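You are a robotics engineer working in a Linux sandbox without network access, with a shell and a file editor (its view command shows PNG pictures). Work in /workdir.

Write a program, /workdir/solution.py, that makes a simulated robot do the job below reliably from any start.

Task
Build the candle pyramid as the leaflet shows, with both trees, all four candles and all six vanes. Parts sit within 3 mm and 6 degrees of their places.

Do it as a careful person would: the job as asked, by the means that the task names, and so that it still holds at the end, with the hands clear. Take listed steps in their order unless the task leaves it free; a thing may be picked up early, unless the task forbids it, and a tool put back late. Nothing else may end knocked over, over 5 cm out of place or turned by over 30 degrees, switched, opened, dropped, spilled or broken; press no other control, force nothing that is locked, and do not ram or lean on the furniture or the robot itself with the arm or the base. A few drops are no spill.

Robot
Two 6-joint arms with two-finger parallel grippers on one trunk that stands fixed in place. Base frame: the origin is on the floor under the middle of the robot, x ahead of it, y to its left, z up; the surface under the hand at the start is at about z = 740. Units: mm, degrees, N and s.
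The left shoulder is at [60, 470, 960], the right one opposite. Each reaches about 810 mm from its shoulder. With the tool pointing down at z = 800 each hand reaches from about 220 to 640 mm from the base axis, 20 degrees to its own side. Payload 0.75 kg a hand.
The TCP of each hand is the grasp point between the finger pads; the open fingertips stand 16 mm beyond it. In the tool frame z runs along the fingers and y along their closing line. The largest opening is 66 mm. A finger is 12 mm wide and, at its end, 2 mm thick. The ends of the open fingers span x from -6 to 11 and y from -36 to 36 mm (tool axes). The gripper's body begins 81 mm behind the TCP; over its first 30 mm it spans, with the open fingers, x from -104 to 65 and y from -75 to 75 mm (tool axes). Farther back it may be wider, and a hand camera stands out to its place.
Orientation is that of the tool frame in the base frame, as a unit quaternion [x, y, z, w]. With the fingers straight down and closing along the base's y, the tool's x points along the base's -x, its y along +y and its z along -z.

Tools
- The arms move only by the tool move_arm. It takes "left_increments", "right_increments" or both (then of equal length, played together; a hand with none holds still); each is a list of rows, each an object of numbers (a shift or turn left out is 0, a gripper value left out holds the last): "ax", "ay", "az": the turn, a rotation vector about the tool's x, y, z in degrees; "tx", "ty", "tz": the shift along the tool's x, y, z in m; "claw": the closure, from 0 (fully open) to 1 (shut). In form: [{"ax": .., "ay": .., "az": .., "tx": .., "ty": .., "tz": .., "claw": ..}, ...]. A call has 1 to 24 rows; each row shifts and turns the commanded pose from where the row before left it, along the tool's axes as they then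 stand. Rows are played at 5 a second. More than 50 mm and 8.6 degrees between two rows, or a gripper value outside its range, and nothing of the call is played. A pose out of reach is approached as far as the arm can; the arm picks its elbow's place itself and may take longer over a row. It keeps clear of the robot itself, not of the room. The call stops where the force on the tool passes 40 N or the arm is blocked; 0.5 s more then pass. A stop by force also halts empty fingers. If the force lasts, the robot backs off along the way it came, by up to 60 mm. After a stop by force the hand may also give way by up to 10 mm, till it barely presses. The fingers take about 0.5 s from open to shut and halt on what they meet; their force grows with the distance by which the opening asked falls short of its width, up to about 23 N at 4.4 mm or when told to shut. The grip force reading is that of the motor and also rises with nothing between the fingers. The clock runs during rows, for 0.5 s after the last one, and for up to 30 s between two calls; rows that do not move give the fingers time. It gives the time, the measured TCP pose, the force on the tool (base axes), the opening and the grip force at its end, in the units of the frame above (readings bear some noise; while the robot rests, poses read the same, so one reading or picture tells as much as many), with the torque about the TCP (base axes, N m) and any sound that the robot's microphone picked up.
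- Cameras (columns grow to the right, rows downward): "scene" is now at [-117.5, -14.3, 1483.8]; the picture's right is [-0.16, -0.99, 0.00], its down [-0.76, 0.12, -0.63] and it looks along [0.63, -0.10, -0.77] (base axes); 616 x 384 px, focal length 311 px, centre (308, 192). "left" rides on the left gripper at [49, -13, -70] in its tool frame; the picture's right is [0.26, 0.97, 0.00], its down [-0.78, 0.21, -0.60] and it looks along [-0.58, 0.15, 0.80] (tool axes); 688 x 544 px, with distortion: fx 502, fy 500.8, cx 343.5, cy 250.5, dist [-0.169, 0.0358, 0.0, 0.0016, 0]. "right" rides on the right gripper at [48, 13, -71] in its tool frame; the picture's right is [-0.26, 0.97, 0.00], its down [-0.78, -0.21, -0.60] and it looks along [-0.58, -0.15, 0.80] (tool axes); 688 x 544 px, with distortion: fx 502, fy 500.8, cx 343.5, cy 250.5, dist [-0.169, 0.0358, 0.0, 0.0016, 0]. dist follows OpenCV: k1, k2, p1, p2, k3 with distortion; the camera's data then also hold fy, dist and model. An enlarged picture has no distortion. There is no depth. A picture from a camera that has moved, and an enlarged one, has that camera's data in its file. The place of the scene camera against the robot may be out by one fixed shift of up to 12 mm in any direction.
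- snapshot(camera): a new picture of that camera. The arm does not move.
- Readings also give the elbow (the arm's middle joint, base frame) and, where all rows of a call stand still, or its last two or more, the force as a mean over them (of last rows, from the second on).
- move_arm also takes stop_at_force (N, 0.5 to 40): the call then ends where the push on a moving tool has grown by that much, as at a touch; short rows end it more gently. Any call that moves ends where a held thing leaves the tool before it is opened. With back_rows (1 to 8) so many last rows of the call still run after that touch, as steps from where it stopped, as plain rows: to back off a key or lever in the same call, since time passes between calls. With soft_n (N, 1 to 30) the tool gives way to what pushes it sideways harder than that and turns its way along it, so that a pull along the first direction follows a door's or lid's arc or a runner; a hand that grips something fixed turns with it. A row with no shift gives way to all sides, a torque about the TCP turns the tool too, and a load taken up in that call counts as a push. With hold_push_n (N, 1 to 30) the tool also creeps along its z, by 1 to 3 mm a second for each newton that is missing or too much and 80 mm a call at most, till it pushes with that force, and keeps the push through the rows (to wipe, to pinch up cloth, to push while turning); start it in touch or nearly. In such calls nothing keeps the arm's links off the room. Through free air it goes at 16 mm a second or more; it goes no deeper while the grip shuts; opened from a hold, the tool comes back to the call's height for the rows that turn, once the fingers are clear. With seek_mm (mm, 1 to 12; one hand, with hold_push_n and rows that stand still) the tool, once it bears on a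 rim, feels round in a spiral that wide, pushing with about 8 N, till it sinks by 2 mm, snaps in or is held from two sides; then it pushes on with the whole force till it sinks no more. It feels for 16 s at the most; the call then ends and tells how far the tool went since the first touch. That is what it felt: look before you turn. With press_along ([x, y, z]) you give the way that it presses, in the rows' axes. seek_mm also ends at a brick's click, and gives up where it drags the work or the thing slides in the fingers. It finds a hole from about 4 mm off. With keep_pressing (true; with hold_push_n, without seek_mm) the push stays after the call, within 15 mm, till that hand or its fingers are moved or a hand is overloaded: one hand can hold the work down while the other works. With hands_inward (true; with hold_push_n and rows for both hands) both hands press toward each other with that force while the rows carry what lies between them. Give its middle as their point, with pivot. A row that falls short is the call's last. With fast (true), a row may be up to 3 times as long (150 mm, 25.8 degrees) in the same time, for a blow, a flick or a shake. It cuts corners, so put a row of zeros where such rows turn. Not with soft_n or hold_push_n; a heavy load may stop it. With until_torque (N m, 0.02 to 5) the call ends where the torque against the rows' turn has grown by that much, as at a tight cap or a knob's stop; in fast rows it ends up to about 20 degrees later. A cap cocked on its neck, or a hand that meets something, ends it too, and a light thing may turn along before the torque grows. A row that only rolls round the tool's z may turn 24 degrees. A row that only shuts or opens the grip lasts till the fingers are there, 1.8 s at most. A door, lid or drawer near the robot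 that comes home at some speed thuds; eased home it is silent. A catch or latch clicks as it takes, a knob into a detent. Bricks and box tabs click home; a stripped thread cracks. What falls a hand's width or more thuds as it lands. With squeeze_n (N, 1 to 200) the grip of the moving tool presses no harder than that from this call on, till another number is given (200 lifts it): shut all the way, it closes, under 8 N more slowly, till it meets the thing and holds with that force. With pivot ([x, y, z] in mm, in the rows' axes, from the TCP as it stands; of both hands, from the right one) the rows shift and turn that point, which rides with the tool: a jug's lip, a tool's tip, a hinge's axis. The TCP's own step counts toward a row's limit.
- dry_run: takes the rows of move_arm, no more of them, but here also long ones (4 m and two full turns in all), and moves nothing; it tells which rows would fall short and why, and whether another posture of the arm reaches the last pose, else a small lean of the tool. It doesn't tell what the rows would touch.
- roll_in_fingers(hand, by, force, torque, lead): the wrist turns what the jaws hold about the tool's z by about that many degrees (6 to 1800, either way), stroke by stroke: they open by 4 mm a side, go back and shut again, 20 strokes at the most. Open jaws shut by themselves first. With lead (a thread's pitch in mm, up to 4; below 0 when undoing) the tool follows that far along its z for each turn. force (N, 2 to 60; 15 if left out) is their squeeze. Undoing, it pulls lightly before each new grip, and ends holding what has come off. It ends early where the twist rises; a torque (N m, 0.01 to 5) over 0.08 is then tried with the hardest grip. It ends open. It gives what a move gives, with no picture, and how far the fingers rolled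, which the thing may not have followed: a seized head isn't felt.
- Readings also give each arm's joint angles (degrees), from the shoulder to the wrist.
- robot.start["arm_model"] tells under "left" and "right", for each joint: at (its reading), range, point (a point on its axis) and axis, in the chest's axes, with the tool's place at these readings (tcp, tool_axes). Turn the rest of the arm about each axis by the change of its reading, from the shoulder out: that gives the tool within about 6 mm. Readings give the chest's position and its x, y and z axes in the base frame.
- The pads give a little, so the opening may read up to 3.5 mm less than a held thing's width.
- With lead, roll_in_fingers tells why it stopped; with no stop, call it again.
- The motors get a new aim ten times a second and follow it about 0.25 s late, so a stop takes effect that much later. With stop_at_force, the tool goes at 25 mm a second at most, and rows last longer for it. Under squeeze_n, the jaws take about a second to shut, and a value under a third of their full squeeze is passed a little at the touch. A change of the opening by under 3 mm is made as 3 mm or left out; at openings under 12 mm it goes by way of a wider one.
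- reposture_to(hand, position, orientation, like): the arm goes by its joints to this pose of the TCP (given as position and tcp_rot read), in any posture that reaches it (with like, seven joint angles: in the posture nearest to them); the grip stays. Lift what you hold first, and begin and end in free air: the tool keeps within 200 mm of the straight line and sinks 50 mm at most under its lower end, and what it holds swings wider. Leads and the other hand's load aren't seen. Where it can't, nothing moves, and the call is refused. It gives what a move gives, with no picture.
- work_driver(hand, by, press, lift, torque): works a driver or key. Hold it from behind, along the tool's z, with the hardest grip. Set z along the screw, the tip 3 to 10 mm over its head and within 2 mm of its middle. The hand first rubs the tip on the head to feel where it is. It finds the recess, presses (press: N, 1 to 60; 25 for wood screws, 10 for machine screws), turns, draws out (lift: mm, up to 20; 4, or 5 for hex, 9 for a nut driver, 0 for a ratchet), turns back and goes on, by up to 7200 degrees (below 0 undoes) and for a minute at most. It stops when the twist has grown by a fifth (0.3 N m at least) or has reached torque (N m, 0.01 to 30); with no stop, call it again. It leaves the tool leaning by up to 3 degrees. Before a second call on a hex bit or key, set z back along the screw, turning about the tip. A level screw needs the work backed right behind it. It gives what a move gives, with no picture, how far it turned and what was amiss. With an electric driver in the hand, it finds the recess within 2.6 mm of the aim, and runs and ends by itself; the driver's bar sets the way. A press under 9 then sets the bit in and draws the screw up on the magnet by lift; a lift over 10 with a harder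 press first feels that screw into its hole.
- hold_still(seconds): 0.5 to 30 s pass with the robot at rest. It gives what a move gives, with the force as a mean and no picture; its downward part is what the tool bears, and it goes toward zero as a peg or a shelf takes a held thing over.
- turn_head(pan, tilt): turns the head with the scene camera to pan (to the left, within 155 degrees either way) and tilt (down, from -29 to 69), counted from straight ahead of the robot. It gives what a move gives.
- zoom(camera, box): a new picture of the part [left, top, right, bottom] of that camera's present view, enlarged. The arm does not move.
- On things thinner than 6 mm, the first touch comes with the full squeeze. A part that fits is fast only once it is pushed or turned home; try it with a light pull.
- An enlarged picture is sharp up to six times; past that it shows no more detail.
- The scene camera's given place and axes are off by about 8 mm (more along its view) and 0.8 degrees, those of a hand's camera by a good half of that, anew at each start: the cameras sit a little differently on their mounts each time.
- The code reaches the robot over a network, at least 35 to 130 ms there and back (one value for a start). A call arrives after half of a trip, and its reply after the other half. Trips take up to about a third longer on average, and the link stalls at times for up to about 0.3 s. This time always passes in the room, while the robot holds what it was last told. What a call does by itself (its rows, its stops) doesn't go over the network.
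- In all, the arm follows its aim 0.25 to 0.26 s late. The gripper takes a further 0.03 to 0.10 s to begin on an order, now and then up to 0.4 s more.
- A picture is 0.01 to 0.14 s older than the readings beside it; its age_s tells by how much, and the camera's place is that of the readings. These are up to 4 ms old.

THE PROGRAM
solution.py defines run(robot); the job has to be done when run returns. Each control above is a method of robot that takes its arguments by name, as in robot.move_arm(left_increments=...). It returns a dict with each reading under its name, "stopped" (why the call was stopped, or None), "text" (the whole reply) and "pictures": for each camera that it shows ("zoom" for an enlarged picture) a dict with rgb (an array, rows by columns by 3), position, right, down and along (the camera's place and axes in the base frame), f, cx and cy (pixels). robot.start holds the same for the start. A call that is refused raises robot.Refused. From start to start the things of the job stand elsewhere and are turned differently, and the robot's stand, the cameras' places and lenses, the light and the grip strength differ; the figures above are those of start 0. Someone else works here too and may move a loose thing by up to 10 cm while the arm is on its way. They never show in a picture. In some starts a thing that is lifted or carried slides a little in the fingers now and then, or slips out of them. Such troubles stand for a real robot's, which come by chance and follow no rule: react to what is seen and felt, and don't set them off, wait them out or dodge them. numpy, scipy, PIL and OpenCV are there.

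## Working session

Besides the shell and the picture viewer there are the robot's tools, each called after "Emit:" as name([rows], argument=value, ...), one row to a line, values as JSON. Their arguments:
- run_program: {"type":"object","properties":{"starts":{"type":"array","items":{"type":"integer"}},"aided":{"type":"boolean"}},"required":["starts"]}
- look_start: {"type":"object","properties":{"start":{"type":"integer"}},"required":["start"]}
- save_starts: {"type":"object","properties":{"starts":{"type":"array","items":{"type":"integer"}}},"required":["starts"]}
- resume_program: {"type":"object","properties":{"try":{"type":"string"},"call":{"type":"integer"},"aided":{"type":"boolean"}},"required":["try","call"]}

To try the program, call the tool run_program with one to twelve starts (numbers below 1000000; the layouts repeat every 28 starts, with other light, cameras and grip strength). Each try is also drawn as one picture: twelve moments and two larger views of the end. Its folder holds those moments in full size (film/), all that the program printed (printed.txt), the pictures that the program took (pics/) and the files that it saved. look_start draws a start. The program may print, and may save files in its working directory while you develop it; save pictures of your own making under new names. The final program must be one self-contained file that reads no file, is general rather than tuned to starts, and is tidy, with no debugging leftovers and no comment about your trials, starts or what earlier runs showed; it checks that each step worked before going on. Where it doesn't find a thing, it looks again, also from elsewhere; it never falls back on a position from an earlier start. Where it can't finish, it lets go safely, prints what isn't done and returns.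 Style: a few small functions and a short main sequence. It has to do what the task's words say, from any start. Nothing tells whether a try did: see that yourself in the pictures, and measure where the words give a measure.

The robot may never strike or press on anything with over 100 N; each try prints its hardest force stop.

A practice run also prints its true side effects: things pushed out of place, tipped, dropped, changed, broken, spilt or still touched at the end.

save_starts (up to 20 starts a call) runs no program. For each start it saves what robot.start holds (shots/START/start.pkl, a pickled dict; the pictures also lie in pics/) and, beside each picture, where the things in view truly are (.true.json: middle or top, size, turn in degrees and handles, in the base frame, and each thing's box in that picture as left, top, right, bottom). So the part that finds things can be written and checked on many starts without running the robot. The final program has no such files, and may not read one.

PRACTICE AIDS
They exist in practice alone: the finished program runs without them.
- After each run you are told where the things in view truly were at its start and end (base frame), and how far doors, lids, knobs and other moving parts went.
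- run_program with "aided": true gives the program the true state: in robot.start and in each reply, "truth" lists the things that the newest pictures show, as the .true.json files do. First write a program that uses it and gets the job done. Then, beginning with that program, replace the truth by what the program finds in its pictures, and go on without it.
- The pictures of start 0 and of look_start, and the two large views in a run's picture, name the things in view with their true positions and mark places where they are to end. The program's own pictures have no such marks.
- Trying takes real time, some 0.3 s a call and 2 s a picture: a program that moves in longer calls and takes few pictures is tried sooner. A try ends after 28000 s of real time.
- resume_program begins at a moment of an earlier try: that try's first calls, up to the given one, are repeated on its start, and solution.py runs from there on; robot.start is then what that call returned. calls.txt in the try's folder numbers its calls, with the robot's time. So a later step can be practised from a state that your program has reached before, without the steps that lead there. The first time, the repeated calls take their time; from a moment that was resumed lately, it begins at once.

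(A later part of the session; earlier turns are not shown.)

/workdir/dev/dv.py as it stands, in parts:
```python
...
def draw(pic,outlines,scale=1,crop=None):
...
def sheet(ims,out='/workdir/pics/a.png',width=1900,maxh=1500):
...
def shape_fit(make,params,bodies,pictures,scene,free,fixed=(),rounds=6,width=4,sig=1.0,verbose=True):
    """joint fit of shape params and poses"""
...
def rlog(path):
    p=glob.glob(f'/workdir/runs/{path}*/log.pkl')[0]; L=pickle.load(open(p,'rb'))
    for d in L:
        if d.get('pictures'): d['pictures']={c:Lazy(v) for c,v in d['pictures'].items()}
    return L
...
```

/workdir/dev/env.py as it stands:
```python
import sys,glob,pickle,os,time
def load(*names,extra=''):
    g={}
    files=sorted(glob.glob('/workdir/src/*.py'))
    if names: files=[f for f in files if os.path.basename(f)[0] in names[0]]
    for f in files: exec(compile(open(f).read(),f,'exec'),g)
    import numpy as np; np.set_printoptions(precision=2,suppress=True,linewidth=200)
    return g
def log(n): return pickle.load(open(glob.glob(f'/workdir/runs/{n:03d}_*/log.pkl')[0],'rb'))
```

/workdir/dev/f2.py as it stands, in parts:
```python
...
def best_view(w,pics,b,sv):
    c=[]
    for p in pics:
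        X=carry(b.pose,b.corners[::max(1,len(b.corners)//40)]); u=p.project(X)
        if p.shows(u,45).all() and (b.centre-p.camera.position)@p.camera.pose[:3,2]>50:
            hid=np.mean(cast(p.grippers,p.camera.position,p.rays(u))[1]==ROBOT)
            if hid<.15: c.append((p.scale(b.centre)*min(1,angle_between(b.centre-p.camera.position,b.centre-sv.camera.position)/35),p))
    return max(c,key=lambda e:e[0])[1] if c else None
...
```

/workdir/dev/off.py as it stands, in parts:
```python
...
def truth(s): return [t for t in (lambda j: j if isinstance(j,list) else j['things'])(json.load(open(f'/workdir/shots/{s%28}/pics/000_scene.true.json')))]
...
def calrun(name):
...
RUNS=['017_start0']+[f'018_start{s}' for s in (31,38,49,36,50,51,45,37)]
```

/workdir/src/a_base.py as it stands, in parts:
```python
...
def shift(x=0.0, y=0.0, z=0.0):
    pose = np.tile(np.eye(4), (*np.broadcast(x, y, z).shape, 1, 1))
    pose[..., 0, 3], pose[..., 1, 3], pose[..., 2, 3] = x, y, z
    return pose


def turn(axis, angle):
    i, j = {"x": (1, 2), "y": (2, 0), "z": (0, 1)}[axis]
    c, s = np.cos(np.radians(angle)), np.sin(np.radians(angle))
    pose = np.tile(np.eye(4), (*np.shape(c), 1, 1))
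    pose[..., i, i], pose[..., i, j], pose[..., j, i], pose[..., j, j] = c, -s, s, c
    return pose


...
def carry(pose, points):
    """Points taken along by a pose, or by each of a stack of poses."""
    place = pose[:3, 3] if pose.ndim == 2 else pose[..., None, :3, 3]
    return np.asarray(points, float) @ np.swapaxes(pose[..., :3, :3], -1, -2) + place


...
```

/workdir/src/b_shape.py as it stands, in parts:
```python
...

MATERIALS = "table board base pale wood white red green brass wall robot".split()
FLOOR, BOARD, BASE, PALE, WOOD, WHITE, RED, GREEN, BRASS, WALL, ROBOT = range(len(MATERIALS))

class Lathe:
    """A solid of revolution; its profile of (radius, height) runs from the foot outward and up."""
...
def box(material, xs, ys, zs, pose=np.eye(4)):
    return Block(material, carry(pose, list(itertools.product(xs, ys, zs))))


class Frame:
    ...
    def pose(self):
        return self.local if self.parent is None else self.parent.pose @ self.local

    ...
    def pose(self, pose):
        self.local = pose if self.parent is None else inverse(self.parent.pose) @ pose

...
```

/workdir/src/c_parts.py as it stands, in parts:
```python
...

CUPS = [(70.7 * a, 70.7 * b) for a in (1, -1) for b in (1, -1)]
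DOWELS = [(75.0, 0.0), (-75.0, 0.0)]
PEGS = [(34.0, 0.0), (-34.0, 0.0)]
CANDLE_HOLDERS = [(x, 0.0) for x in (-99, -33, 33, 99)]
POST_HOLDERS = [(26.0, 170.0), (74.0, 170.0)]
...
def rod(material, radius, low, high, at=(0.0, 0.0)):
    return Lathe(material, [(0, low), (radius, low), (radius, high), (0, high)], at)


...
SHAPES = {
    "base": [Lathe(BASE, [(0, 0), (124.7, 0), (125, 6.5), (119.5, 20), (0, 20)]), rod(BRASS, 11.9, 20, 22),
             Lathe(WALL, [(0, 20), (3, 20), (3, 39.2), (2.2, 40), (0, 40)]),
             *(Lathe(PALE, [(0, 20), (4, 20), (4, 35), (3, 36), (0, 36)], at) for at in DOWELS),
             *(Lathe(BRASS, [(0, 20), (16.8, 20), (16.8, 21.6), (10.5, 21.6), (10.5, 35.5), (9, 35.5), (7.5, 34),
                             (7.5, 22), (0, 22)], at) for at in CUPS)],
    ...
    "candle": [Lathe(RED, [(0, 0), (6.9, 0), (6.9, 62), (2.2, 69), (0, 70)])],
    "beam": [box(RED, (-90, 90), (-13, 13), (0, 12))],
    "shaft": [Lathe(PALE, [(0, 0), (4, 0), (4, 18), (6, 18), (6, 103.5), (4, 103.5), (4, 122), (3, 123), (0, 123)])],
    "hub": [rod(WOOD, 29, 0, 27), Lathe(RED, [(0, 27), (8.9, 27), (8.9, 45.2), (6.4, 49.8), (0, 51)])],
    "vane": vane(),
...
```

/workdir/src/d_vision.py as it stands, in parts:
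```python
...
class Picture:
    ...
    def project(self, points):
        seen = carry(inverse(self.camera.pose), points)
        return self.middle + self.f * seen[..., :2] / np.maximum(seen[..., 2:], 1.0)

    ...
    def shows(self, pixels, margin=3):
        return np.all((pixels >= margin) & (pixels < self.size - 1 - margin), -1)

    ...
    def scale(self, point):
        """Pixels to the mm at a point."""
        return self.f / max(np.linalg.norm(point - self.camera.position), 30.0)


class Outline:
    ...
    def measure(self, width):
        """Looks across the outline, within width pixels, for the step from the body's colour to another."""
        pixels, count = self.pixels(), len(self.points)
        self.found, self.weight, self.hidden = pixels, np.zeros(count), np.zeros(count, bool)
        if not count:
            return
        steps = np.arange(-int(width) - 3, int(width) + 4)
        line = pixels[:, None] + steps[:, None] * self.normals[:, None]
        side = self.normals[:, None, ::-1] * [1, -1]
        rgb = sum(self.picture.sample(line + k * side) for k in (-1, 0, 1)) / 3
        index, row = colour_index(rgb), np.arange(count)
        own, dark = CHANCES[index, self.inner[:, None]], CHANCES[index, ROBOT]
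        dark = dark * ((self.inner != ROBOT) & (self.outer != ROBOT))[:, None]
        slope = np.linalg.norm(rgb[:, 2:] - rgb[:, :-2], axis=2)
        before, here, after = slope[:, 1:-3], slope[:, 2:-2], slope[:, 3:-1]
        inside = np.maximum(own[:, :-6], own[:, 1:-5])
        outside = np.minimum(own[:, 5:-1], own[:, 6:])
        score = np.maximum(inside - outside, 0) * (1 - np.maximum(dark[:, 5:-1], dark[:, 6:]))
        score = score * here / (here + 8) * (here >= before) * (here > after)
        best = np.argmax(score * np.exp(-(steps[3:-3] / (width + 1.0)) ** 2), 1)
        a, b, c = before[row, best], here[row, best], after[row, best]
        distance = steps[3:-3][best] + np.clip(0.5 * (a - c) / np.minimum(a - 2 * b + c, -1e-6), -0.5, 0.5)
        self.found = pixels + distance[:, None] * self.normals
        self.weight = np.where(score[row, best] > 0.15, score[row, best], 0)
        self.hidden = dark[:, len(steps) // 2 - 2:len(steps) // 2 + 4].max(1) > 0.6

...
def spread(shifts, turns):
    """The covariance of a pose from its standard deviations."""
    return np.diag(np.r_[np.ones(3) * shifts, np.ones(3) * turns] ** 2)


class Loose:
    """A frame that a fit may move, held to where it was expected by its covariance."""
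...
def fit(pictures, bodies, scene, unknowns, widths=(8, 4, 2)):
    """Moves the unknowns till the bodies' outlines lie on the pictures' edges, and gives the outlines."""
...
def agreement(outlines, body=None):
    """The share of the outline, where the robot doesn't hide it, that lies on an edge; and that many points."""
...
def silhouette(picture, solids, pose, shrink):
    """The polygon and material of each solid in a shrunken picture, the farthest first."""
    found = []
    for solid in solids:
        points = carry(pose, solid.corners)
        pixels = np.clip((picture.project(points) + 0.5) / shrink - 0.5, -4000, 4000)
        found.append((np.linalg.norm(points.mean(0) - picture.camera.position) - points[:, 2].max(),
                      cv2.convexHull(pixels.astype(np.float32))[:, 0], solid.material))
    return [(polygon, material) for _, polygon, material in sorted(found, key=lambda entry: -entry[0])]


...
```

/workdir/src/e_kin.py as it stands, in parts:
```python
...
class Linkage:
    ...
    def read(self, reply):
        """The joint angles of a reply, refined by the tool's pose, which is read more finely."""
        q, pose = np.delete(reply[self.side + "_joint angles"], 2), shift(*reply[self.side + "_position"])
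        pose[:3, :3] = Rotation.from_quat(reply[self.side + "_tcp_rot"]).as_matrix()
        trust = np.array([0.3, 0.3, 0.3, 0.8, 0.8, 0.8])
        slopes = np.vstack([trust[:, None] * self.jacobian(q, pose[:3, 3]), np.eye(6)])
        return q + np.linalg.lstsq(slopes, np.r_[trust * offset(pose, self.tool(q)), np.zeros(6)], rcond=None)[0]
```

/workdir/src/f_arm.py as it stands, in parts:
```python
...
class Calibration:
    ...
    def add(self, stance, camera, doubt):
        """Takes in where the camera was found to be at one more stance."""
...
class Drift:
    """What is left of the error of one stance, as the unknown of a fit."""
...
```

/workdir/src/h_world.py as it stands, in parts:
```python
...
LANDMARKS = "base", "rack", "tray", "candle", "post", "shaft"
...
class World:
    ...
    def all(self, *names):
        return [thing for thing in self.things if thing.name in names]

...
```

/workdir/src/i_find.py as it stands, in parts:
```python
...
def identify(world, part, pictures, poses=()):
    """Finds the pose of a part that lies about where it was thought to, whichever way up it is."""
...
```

View /workdir/start0/pics/000_scene.png

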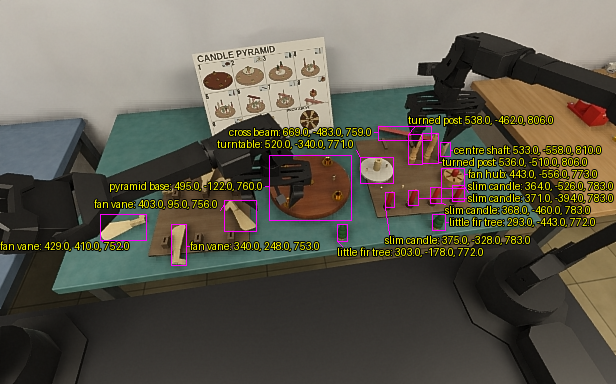

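```bash
cd /workdir && ls pics | head -50; ls runs; cat dev/off.py dev/dv.py; cat dev/lf2.py | head -30
```

```text
a.png
b.png
c.png
g
ov0.png
ov12.png
ov24.png
003_start1
004_start0
005_start0
006_start0
007_start0
008_start0
008_start18
008_start7
009_start0
010_start0
011_start0
012_start0
013_start0
014_start0
015_start0
015_start7
016_start0
017_start0
018_start31
018_start36
018_start37
018_start38
018_start45
018_start49
018_start50
018_start51
019_start0
020_start0
021_start0
021_start31
021_start50
022_start0
import os; os.environ['MODS']='a-z'
import sys; sys.path.insert(0,'/workdir/dev')
os.environ['MODS']='abcdefghijklmnopqrstuvwxyz'
from dv import *
import json
from PIL import Image
def truth(s): return [t for t in (lambda j: j if isinstance(j,list) else j['things'])(json.load(open(f'/workdir/shots/{s%28}/pics/000_scene.true.json')))]
def wire(p,bodies,gain=1.4,only=None):
    im=np.clip(p.rgb*gain,0,255).astype(np.uint8).copy(); eye=p.camera.position
    for b in only or bodies:
        if not in_view(p,b): continue
        for s in b.solids:
            e=s.edges(carry(inverse(b.pose),eye),2.5/p.scale(b.centre))
            X=carry(b.pose,e[:,:3]); X=X[(X-eye)@p.camera.pose[:3,2]>20]
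            if not len(X): continue
            d=cast(bodies,eye,unit(X-eye))[0]; X=X[d>np.linalg.norm(X-eye,axis=1)-2]
            px=p.project(X); q=np.rint(px[p.shows(px)]).astype(int); im[q[:,1],q[:,0]]=(255,0,255)
    return im
def state_of(w): return dict(head=w.head.pose,gains=w.gains,arms={a.side:(a.errors,a.mount,a.true.shoulder) for a in w.arms},things=[(b.name,b.pose) for b in w.things])
def calrun(name):
    "world, survey picture and calibration pictures of a t_cal run"
    L=rlog(name); R=Fake(L); w=World(R); st=pickle.load(open(glob.glob(f'/workdir/runs/{name}*/state.pkl')[0],'rb'))
    while L[R.i+1]['tag']!='survey': R.i+=1
    for a in w.arms: a.mount0=a.mount; a.errors,a.mount,a.true.shoulder=st['arms'][a.side]; a.note(L[R.i])
    w.gains=st['gains']; sv=w.survey(); w.head0=w.head.pose; w.head.pose=st['head']
    for n,P in st['things']: w.add(n,P)
    for b in w.things[4:]: b.ride_on(w.things[2])
    w.top=table_top(sv); pics=[]
    for i in range(R.i+1,len(L)):
        d=L[i]
        if d['call']=='move_arm':
            for a in w.arms: a.note(d)
        elif d['call']=='snapshot':
            s=d['args']['camera']; a=[a for a in w.arms if a.side==s][0]; pics.append(w.develop(s,d['pictures'][s],a.stance.camera))
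    return w,sv,pics
def replay_cal(name):
    L=rlog(name); R=Fake(L); w=World(R)
    while L[R.i+1]['tag']!='survey': R.i+=1
    for a in w.arms: a.note(L[R.i])
    sv=w.survey(); find_fixtures(w,sv); C={a.side:Calibration(a) for a in w.arms}; pics=[sv]; n=0
    while R.i+1<len(L):
        d=L[R.i+1]
        if d['call']=='move_arm':
            R.i+=1
            for a in w.arms: a.note(d)
        else: pics+=absorb_view(w,C[d['args']['camera']]); n+=1
    o,U=reconcile(w,list(C.values()),pics)
    return w,pics,o,U,n
RUNS=['017_start0']+[f'018_start{s}' for s in (31,38,49,36,50,51,45,37)]
import sys; sys.path.insert(0,'/workdir/dev')
from env import *
globals().update(load(os.environ.get('MODS','abcd')))
from PIL import Image, ImageDraw
def draw(pic,outlines,scale=1,crop=None):
    im=np.clip(pic.rgb,0,255).astype(np.uint8).copy()
    if scale!=1: im=cv2.resize(im,None,fx=scale,fy=scale,interpolation=cv2.INTER_CUBIC)
    allp=[]
    for o in outlines:
        if o.picture is not pic: continue
        px=o.pixels(); allp.append(px); m=o.misses() if hasattr(o,'found') else np.zeros(len(px)); w=getattr(o,'weight',np.ones(len(px)))
        for p,mm,ww in zip(px,m,w):
            c=(255,0,255) if ww==0 else ((0,255,0) if abs(mm)<1 else (0,160,255))
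            q=np.rint((p+0.5)*scale-0.5).astype(int)
            if 0<=q[0]<im.shape[1]-1 and 0<=q[1]<im.shape[0]-1: im[q[1]:q[1]+2,q[0]:q[0]+2]=c
    if crop and allp:
        P=np.vstack(allp)*scale; a=np.maximum(P.min(0)-crop,0).astype(int); b=(P.max(0)+crop).astype(int); im=im[a[1]:b[1],a[0]:b[0]]
    return im
def sheet(ims,out='/workdir/pics/a.png',width=1900,maxh=1500):
    x=y=h=0; pos=[]
    for im in ims:
        if x+im.shape[1]>width and x: x=0;y+=h;h=0
        pos.append((x,y)); x+=im.shape[1]+2; h=max(h,im.shape[0]+2)
    W=max(p[0]+i.shape[1] for p,i in zip(pos,ims)); M=Image.new('RGB',(W,y+h))
    for p,i in zip(pos,ims): M.paste(Image.fromarray(i),p)
    if M.height>maxh: M=M.resize((int(M.width*maxh/M.height),maxh),Image.LANCZOS)
    M.save(out)
def shot(d): return list(d['pictures'].values())[0]
def shape_fit(make,params,bodies,pictures,scene,free,fixed=(),rounds=6,width=4,sig=1.0,verbose=True):
    """joint fit of shape params and poses"""
    names=[k for k in params if k not in fixed]; P=dict(params); frames=list(free); homes=[f.pose for f in frames]
    def setshape(P):
        s=make(**P)
        for b in bodies: b.solids=s; b.corners=np.vstack([x.corners for x in s]); b.middle=(b.corners.min(0)+b.corners.max(0))/2; b.radius=np.linalg.norm(b.corners-b.middle,axis=1).max()+1
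    for it in range(rounds):
        setshape(P); w=max(2,width*(1-it/(rounds-1)))
        outs=[o for o in (Outline(p,b,scene,most=900) for p in pictures for b in scene if in_view(p,b)) if len(o.points)]
        for o in outs: o.measure(w*max(1,o.picture.scale(o.body.centre)/2))
        from scipy.spatial import cKDTree
        def dist(o,solids):
            eye=carry(inverse(o.body.pose),o.picture.camera.position); d=np.zeros(len(o.points))
            for k in np.unique(o.solid):
                e=solids[k].edges(eye,0.25); m=o.solid==k
                if not len(e): continue
                X=carry(o.body.pose,e[:,:3]); px=o.picture.project(X); t=unit(o.picture.project(X+0.01*e[:,3:6]@o.body.pose[:3,:3].T)-px)
                j=cKDTree(e[:,:3]).query(o.points[m])[1]; n=t[j][:,::-1]*[1,-1]; n*=np.sign(np.sum(n*o.normals[m],1))[:,None]
                d[m]=np.sum((px[j]-o.pixels()[m])*n,1)
            return d
        var=[make(**{**P,k:P[k]+0.05}) for k in names]
        N=6*len(frames)+len(names); H=np.zeros((N,N)); g=np.zeros(N)
        for i,f in enumerate(frames):
            S=np.linalg.inv(free[f]); H[6*i:6*i+6,6*i:6*i+6]=S; g[6*i:6*i+6]=-S@offset(f.pose,homes[i])
        for i,k in enumerate(names): H[6*len(frames)+i,6*len(frames)+i]=1/sig**2; g[6*len(frames)+i]=-(P[k]-params[k])/sig**2/4
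        for o in outs:
            m=o.misses(); sc=o.picture.scale(o.body.centre)
            Js=np.zeros((len(m),len(names)))
            if o.body in bodies:
                d0=dist(o,o.body.solids); Js=np.stack([np.clip((dist(o,v)-d0)/0.05,-80*sc,80*sc) for v in var],1)
            J=np.hstack([o.gradient(f) for f in frames]+[Js]); W=o.weight/(1+(m/(0.4*w*max(1,sc/2)))**2)**2/(0.25+(0.08*sc)**2)/3
            H+=J.T@(W[:,None]*J); g+=J.T@(W*m)
        x=np.linalg.solve(H,g)
        for i,f in enumerate(frames): f.pose=nudged(f.pose,x[6*i:6*i+6])
        for i,k in enumerate(names): P[k]+=float(np.clip(x[6*len(frames)+i],-1.5,1.5))
    setshape(P); sd=np.sqrt(np.diag(np.linalg.inv(H)))[6*len(frames):]
    if verbose: print('  '.join(f'{k}={P[k]:.2f}({s:.2f})' for k,s in zip(names,sd)))
    outs=[o for o in (Outline(p,b,scene,most=600) for p in pictures for b in scene if in_view(p,b)) if len(o.points)]
    for o in outs: o.measure(3)
    return P,outs
def logf(path): return pickle.load(open(f'/workdir/runs/{path}/log.pkl','rb'))
def table_gain(rgbs):
    px=np.vstack([r[::4,::4].reshape(-1,3) for r in rgbs]).astype(float); t=tones(px)
    m=(t[:,1]<-0.15)&(t[:,1]>-0.75)&(t[:,2]<0.12)&(t[:,2]>-0.35)&(t[:,0]>3.9)
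    return np.array([68,104,95])/np.median(px[m],0)
def qread(d,side): return np.delete(np.array(d[side+'_joint angles']),2)
class Lazy(dict):
    def __getitem__(s,k):
        v=dict.__getitem__(s,k)
        return cv2.imdecode(np.frombuffer(v,np.uint8),1) if k=='rgb' and isinstance(v,bytes) else v
def rlog(path):
    p=glob.glob(f'/workdir/runs/{path}*/log.pkl')[0]; L=pickle.load(open(p,'rb'))
    for d in L:
        if d.get('pictures'): d['pictures']={c:Lazy(v) for c,v in d['pictures'].items()}
    return L
class Fake:
    Refused=type('Refused',(Exception,),{})
    def __init__(s,L): s.L=L; s.start=L[0]; s.i=0
    def __getattr__(s,name):
        def f(**k):
            s.i+=1; d=s.L[s.i]; assert d['call']==name,(s.i,d['call'],name); return d
        return f
from sf import *
for s,pts in ((0,[(570,226),(837,207),(547,14),(841,-1)]),(7,[(479,865-642),(748,844-642),(446,652-642),(743,634-642)])):
    H=pickle.load(open(f'head{s}.pkl','rb')); r=unit(np.c_[(np.array(pts)-[680,330])/700,np.ones(4)])@H[:3,:3].T; e=H[:3,3]
    a,b=[e+x*(741-e[2])/x[2] for x in r[:2]]; u=unit(b-a); n=np.cross(UP,u)
    t=e+r[2]*((a-e)@u)/(r[2]@u); print(a,b,np.linalg.norm(b-a),heading(u),(t-a)@n,t[2]-740)
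for i in range(12,45):
    if 'zoom' in L[i]['pictures']:
        j=i
        while 'zoom' in L[j]['pictures']: j-=1
        z,f=pic(i),pic(j); U=np.stack(np.meshgrid(np.arange(20,600,20),np.arange(20,480,20)),-1).astype(float); X=z.camera.position+100*z.rays(U)
        a=z.sample(U); b=f.sample(f.project(X)); print(i,np.median(a/np.maximum(b,1),(0,1)),a.mean().round(),f.rgb.mean().round(),end=' | ')
```

```bash
cd /workdir/dev && cat > l3.py <<'E'
from off import *
ims=[]
for name in ('017_start0','018_start31'):
    L=rlog(name)
    best=[]
    for i,d in enumerate(L):
        if d.get('pictures') and 'zoom' in d['pictures']:
            rgb=d['pictures']['zoom']['rgb']; best.append(((rgb.min(2)>170).mean(),i))
    for s,i in sorted(best)[::-1][:1]: ims.append(cv2.resize(L[i]['pictures']['zoom']['rgb'],None,fx=1.4,fy=1.4))
sheet(ims)
E
python l3.py; ls /workdir/runs/004_start0/pics | head -40; ls /workdir/pics/g | head
```

```text
000_left.json
000_left.png
000_right.json
000_right.png
000_scene.json
000_scene.png
003_scene.json
003_scene.png
004_zoom.json
004_zoom.png
005_zoom.json
005_zoom.png
006_zoom.json
006_zoom.png
007_zoom.json
007_zoom.png
008_zoom.json
008_zoom.png
009_zoom.json
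009_zoom.png
010_zoom.json
010_zoom.png
011_zoom.json
011_zoom.png
00.png
01.png
02.png
03.png
04.png
05.png
06.png
07.png
08.png
09.png
```

View /workdir/pics/a.png

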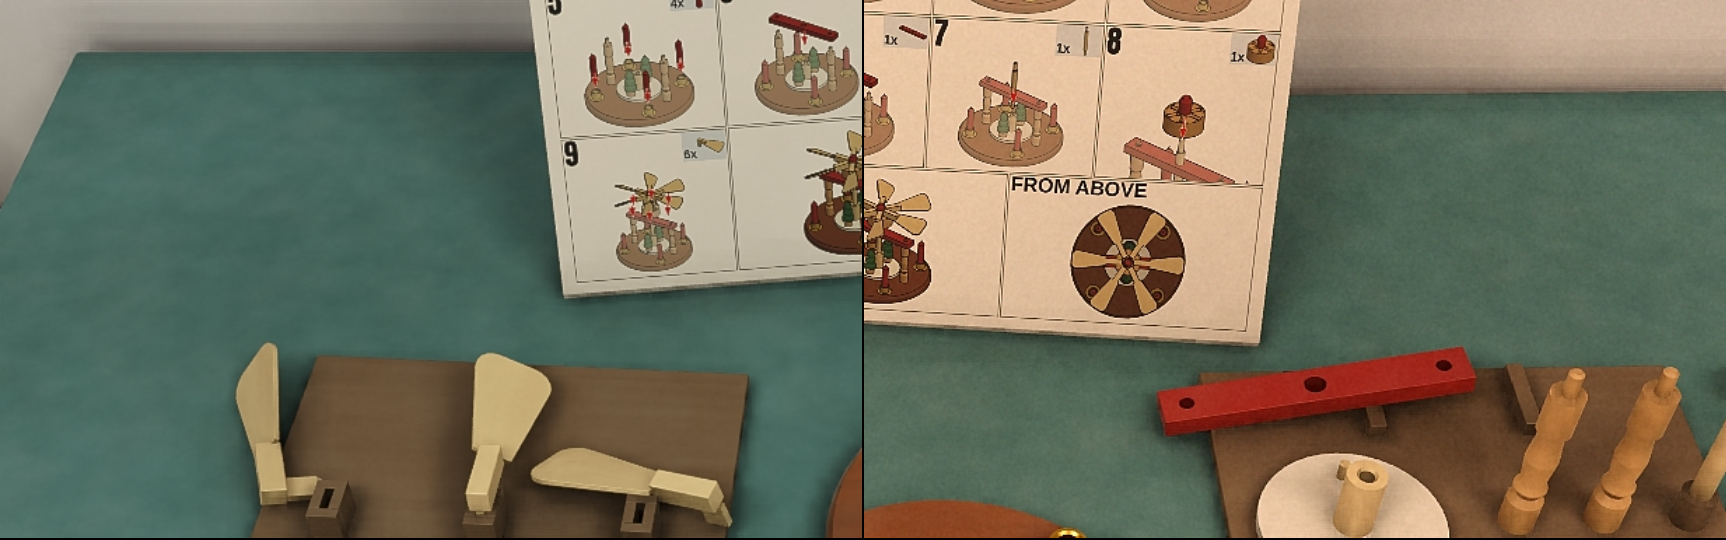

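```bash
cd /workdir && python - <<'E'
import re
s=open('src/c_parts.py').read()
a=s.index('    "base": [Lathe'); b=s.index('    "rack":')
s=s[:a]+'''    "base": [Lathe(BASE, [(0, 0), (124.7, 0), (124.7, 11.6), (122.9, 15), (121, 18), (0, 18)]), rod(BRASS, 11.8, 18, 21),
             Lathe(WALL, [(0, 18), (3, 18), (3, 38.5), (2.2, 39.3), (0, 39.3)]),
             *(Lathe(PALE, [(0, 18), (4, 18), (4, 34.6), (3, 35.6), (0, 35.6)], at) for at in DOWELS),
             *(Lathe(BRASS, [(0, 18), (16.8, 18), (16.8, 21), (10.5, 21), (10.5, 35.6), (9, 35.6), (7.5, 34), (7.5, 21),
                             (0, 21)], at) for at in CUPS)],
'''+s[b:]
s=s.replace('''    "hub": [rod(WOOD, 29, 0, 27), Lathe(RED, [(0, 27), (8.9, 27), (8.9, 45.2), (6.4, 49.8), (0, 51)])],''','''    "hub": [Lathe(WOOD, [(0, 0), (29, 0), (29, 24), (28, 25), (0, 25)]),
            Lathe(RED, [(0, 25), (8.9, 25), (8.9, 43.7), (6.2, 48.3), (0, 51)])],''')
s=s.replace('70.7 * a, 70.7 * b','70.75 * a, 70.75 * b')
open('src/c_parts.py','w').write(s)
E
cd dev && cat f2.py | head -30; cat p1.py; cat > h1.py <<'E'
from off import *
ims=[]
for name in RUNS[:5]:
    w,sv,pics=calrun(name)
    for n,P in pickle.load(open(f'/workdir/runs/{name}/loose.pkl','rb')):
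        if n in('hub','beam','turntable'):
            b=w.add(n,P); c=[p for p in pics if p.shows(p.project(b.centre),60) ]
            if not c: continue
            p=max(c,key=lambda p:p.scale(b.centre)); u,v=p.project(b.centre).astype(int)
            ims.append(cv2.resize(np.clip(p.rgb[v-60:v+60,u-60:u+60],0,255).astype(np.uint8),None,fx=3,fy=3,interpolation=cv2.INTER_CUBIC))
sheet(ims)
E
python h1.py
```

```text
from f1 import *
def best_view(w,pics,b,sv):
    c=[]
    for p in pics:
        X=carry(b.pose,b.corners[::max(1,len(b.corners)//40)]); u=p.project(X)
        if p.shows(u,45).all() and (b.centre-p.camera.position)@p.camera.pose[:3,2]>50:
            hid=np.mean(cast(p.grippers,p.camera.position,p.rays(u))[1]==ROBOT)
            if hid<.15: c.append((p.scale(b.centre)*min(1,angle_between(b.centre-p.camera.position,b.centre-sv.camera.position)/35),p))
    return max(c,key=lambda e:e[0])[1] if c else None
if __name__=='__main__':
  ims=[]
  for name in RUNS[int(sys.argv[1])::2]:
    w,sv,pics=calrun(name); T=truth(int(name.split('start')[1])); F=[w.add(n,P) for n,P in pickle.load(open(f'/workdir/runs/{name}/loose.pkl','rb'))]
    for b in F:
        p=best_view(w,pics,b,sv)
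        if p is None: continue
        t=time.time(); s=identify(w,b,[p,sv]); best=max(r[0] for r in b.results); rival=max([r[0] for r in b.results if apart(b,r[1],b.pose)>8] or [0])
        print(name[4:],cmp(w,T,[b]).replace('[0]',''),f'share {s:.2f} merit {best:.0f}/{rival:.0f} t {time.time()-t:.0f}')
        if s<.7:
          for q in (p,sv):
            u=q.project(b.centre).astype(int); r=int(b.radius*q.scale(b.centre)*1.15); ims.append(cv2.resize(wire(q,w.things,only=[b])[max(u[1]-r,0):u[1]+r,max(u[0]-r,0):u[0]+r],(230,230)))
  pickle.dump(ims,open(f'/tmp/ims{sys.argv[1]}.pkl','wb'))
from off import *
print(len(HAND_BALLS))
for n in COUNTS:
    t=time.time(); g=Grips(n); f=grip_families(n)[1]; t1=time.time()-t; P=g.passing
    print(n,len(g.poses),'of',sum(len(x[0]) for x in f),'sym',len(g.symmetries),dict(zip(*[x.tolist() for x in np.unique(g.widths,return_counts=True)])),f't {t1:.1f} {time.time()-t:.1f}','passable',np.isfinite(P).mean().round(2),np.isfinite(P).any(1).mean().round(2))
```

View /workdir/pics/a.png

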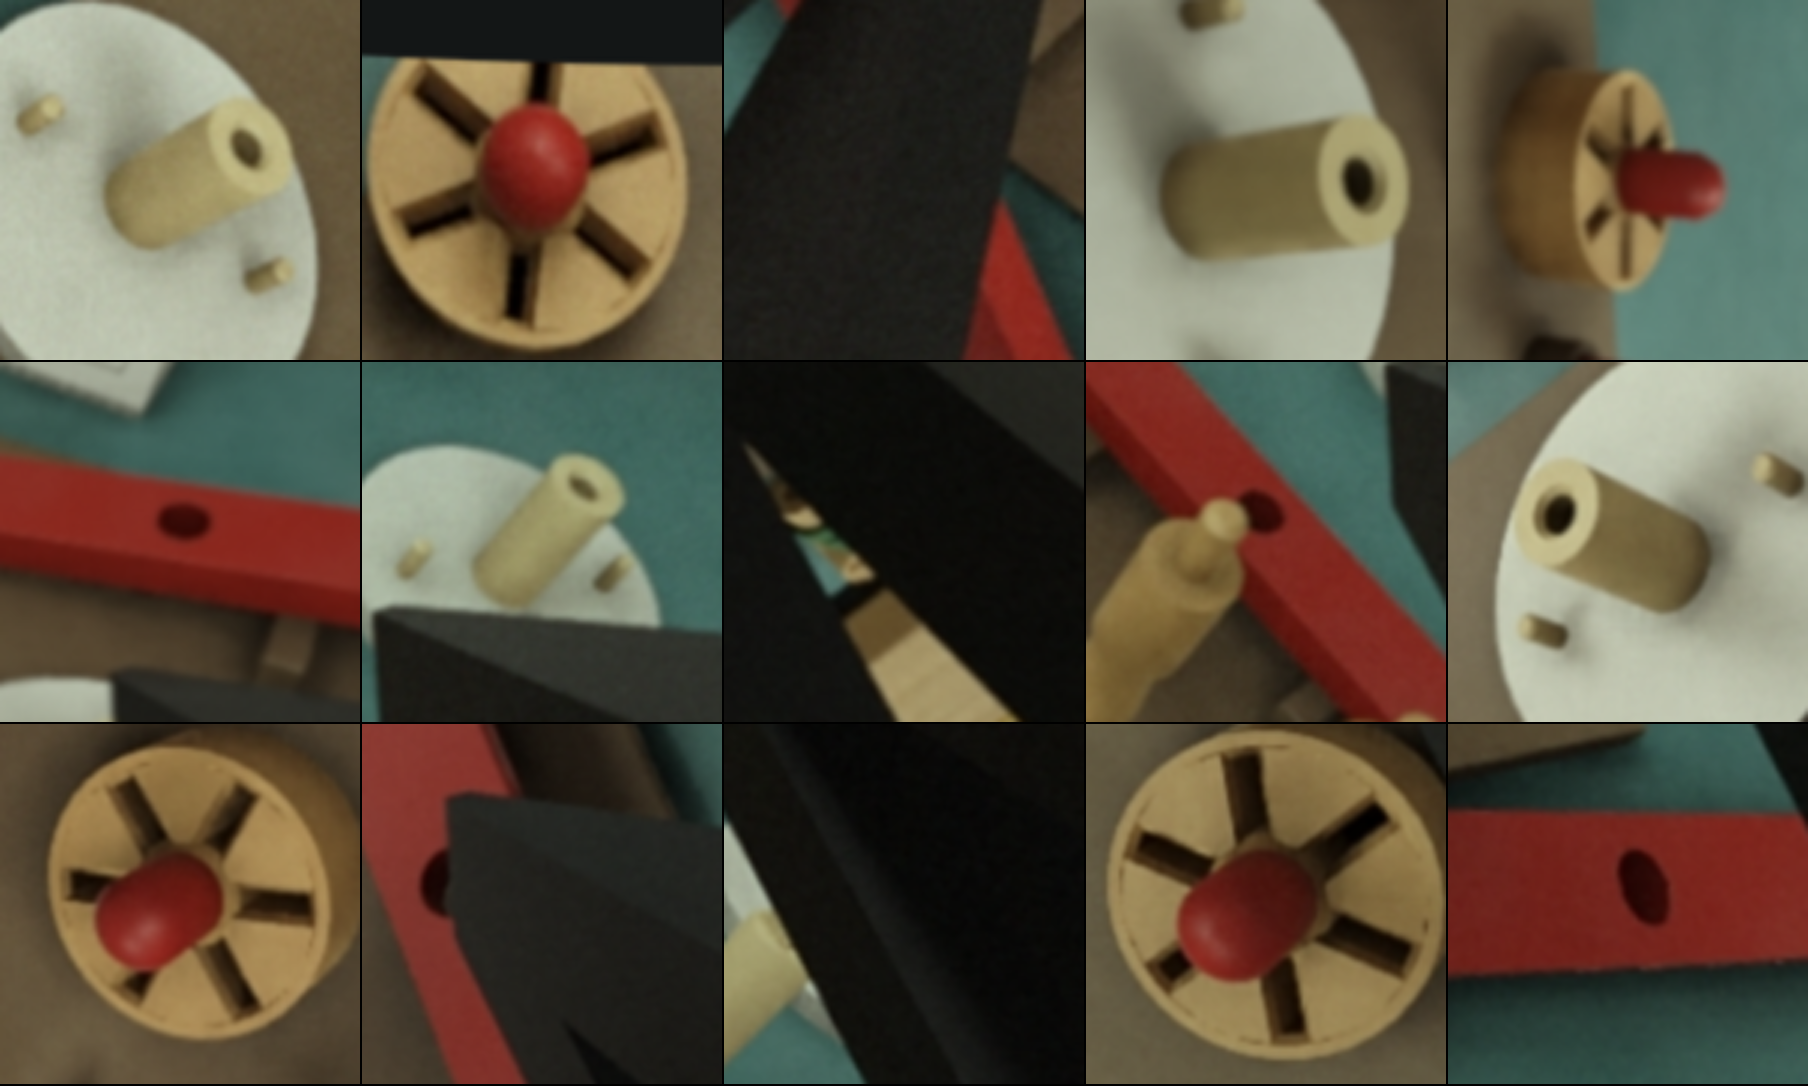

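```bash
cd /workdir && python - <<'E'
def sub(f,a,b):
    s=open(f).read(); assert s.count(a)==1,(f,a,s.count(a)); open(f,'w').write(s.replace(a,b))
sub('src/b_shape.py','brass wall robot".split()','brass wall robot hole".split()')
sub('src/b_shape.py','WALL, ROBOT = range','WALL, ROBOT, HOLE = range')
sub('src/c_parts.py','''            Lathe(RED, [(0, 25), (8.9, 25), (8.9, 43.7), (6.2, 48.3), (0, 51)])],''','''            Lathe(RED, [(0, 25), (8.9, 25), (8.9, 43.7), (6.2, 48.3), (0, 51)]),
            *(box(HOLE, (-7.5, 7.5), (-2.8, 2.8), (-0.02, 0.03), slot) for slot in SLOTS)],''')
sub('src/c_parts.py','''CANDLE_HOLDERS =''','''SLOTS = turn("z", np.arange(0, 360, 60)) @ shift(18.5, 0, 25)
CANDLE_HOLDERS =''')
sub('src/c_parts.py','''    "beam": [box(RED, (-90, 90), (-13, 13), (0, 12))],''','''    "beam": [box(RED, (-90, 90), (-13, 13), (0, 12)), rod(HOLE, 7, -0.03, 12.03),
             *(rod(HOLE, 4.5, -0.03, 12.03, at) for at in DOWELS)],''')
sub('src/d_vision.py','''        dark = dark * ((self.inner != ROBOT) & (self.outer != ROBOT))[:, None]
''','''        dark = dark * ((self.inner < ROBOT) & (self.outer != ROBOT))[:, None]
        shade = 1 - rgb[..., 0] / (rgb[..., 0].max(1, keepdims=True) + 1)
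        own = np.where(self.inner[:, None] == HOLE, np.minimum(2.5 * shade, 1), own)
''')
sub('src/d_vision.py','''    for solid in solids:
        points = carry(pose, solid.corners)''','''    for solid in (solid for solid in solids if solid.material != HOLE):
        points = carry(pose, solid.corners)''')
E
cd dev && cat > h2.py <<'E'
from f2 import *
def hub(r0=11,r1=26,w=2.8): return SHAPES['hub'][:2]+[box(HOLE,(r0,r1),(-w,w),(24.98,25.03),turn('z',a)) for a in range(0,360,60)]
def beam(r=7,r2=4.5,d=75,L=90,W=13): return [box(RED,(-L,L),(-W,W),(0,12)),rod(HOLE,r,11.98,12.03),*(rod(HOLE,r2,11.98,12.03,(s*d,0)) for s in (1,-1))]
ims=[]
for name in RUNS[int(sys.argv[1])::2][:4]:
    w,sv,pics=calrun(name); lm=w.all(*LANDMARKS); T=truth(int(name.split('start')[1]))
    pics=[p for p in pics if agreement(fit([p],lm,w.things,[Drift(p.camera.parent,spread(.3,.06))],(3,)))[0]>.6]
    for n,P in pickle.load(open(f'/workdir/runs/{name}/loose.pkl','rb')):
        if n not in('hub','beam'): continue
        H=w.add(n,P); p=best_view(w,pics,H,sv)
        if p is None: continue
        identify(w,H,[p,sv]); P0=H.pose; res=[]
        if n=='hub':
          for a in range(0,60,6):
            H.pose=P0@turn('z',a); o=fit([p,sv],[H],w.things,[Loose(H,spread(2,5))],(6,3,2)); res.append((agreement(o)[1],H.pose))
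          print([r[0] for r in res]); H.pose=max(res,key=lambda r:r[0])[1]
          Q,o=shape_fit(hub,dict(r0=11,r1=26,w=2.8),[H],pics+[sv],[H]+w.all('candle','post','shaft'),{H:spread(2,3)},rounds=5,width=3,sig=2)
        else:
          if H.pose[2,2]<0: H.pose=H.pose@shift(z=12)@turn('x',180)
          Q,o=shape_fit(beam,dict(r=7,r2=4.5,d=75,L=90,W=13),[H],pics+[sv],[H]+w.all('candle','post','shaft'),{H:spread(2,3)},rounds=5,width=3,sig=2)
        ims.append(draw(p,[x for x in o if x.body is H],3 if n=='hub' else 2,15))
pickle.dump(ims,open(f'/tmp/ims{sys.argv[1]}.pkl','wb'))
E
export OMP_NUM_THREADS=1; python h2.py 0 > /tmp/o0 2>&1 & python h2.py 1 > /tmp/o1 2>&1; wait; cat /tmp/o0 /tmp/o1; python -c "
from off import *
sheet(sum([pickle.load(open(f'/tmp/ims{k}.pkl','rb')) for k in (0,1)],[]),maxh=1000)"
```

```text
[np.int64(319), np.int64(325), np.int64(307), np.int64(261), np.int64(238), np.int64(231), np.int64(240), np.int64(273), np.int64(314), np.int64(325)]
r0=11.14(0.17)  r1=26.24(0.11)  w=3.13(0.07)
r=6.98(1.80)  r2=4.11(0.34)  d=75.15(0.54)  L=90.27(0.26)  W=12.44(0.33)
r=6.05(0.11)  r2=4.13(0.10)  d=75.15(0.15)  L=89.88(0.09)  W=12.75(0.05)
[np.int64(274), np.int64(277), np.int64(274), np.int64(198), np.int64(177), np.int64(177), np.int64(180), np.int64(215), np.int64(282), np.int64(282)]
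r0=11.50(0.18)  r1=26.43(0.09)  w=3.37(0.05)
r=3.17(1.43)  r2=1.24(1.85)  d=75.11(1.95)  L=89.31(0.50)  W=12.64(0.31)
[np.int64(190), np.int64(189), np.int64(195), np.int64(197), np.int64(182), np.int64(136), np.int64(143), np.int64(196), np.int64(190), np.int64(198)]
r0=11.15(0.51)  r1=25.98(0.33)  w=3.55(0.13)
r=6.07(0.11)  r2=4.08(0.09)  d=74.99(0.13)  L=89.83(0.11)  W=12.77(0.05)
[np.int64(339), np.int64(338), np.int64(312), np.int64(268), np.int64(254), np.int64(252), np.int64(258), np.int64(307), np.int64(337), np.int64(336)]
r0=10.95(0.19)  r1=26.27(0.11)  w=3.35(0.06)
r=6.33(0.12)  r2=4.27(0.10)  d=75.12(0.14)  L=89.86(0.08)  W=12.93(0.04)
[np.int64(290), np.int64(284), np.int64(277), np.int64(268), np.int64(220), np.int64(218), np.int64(220), np.int64(259), np.int64(274), np.int64(296)]
r0=12.01(0.20)  r1=26.44(0.13)  w=3.27(0.07)
r=6.14(0.14)  r2=4.12(0.13)  d=75.33(0.23)  L=89.87(0.18)  W=12.74(0.05)
[np.int64(165), np.int64(165), np.int64(167), np.int64(138), np.int64(132), np.int64(144), np.int64(168), np.int64(172), np.int64(172), np.int64(168)]
r0=10.94(0.21)  r1=26.27(0.13)  w=3.37(0.07)
r=6.10(0.09)  r2=4.12(0.08)  d=75.19(0.12)  L=89.89(0.08)  W=12.75(0.06)
```

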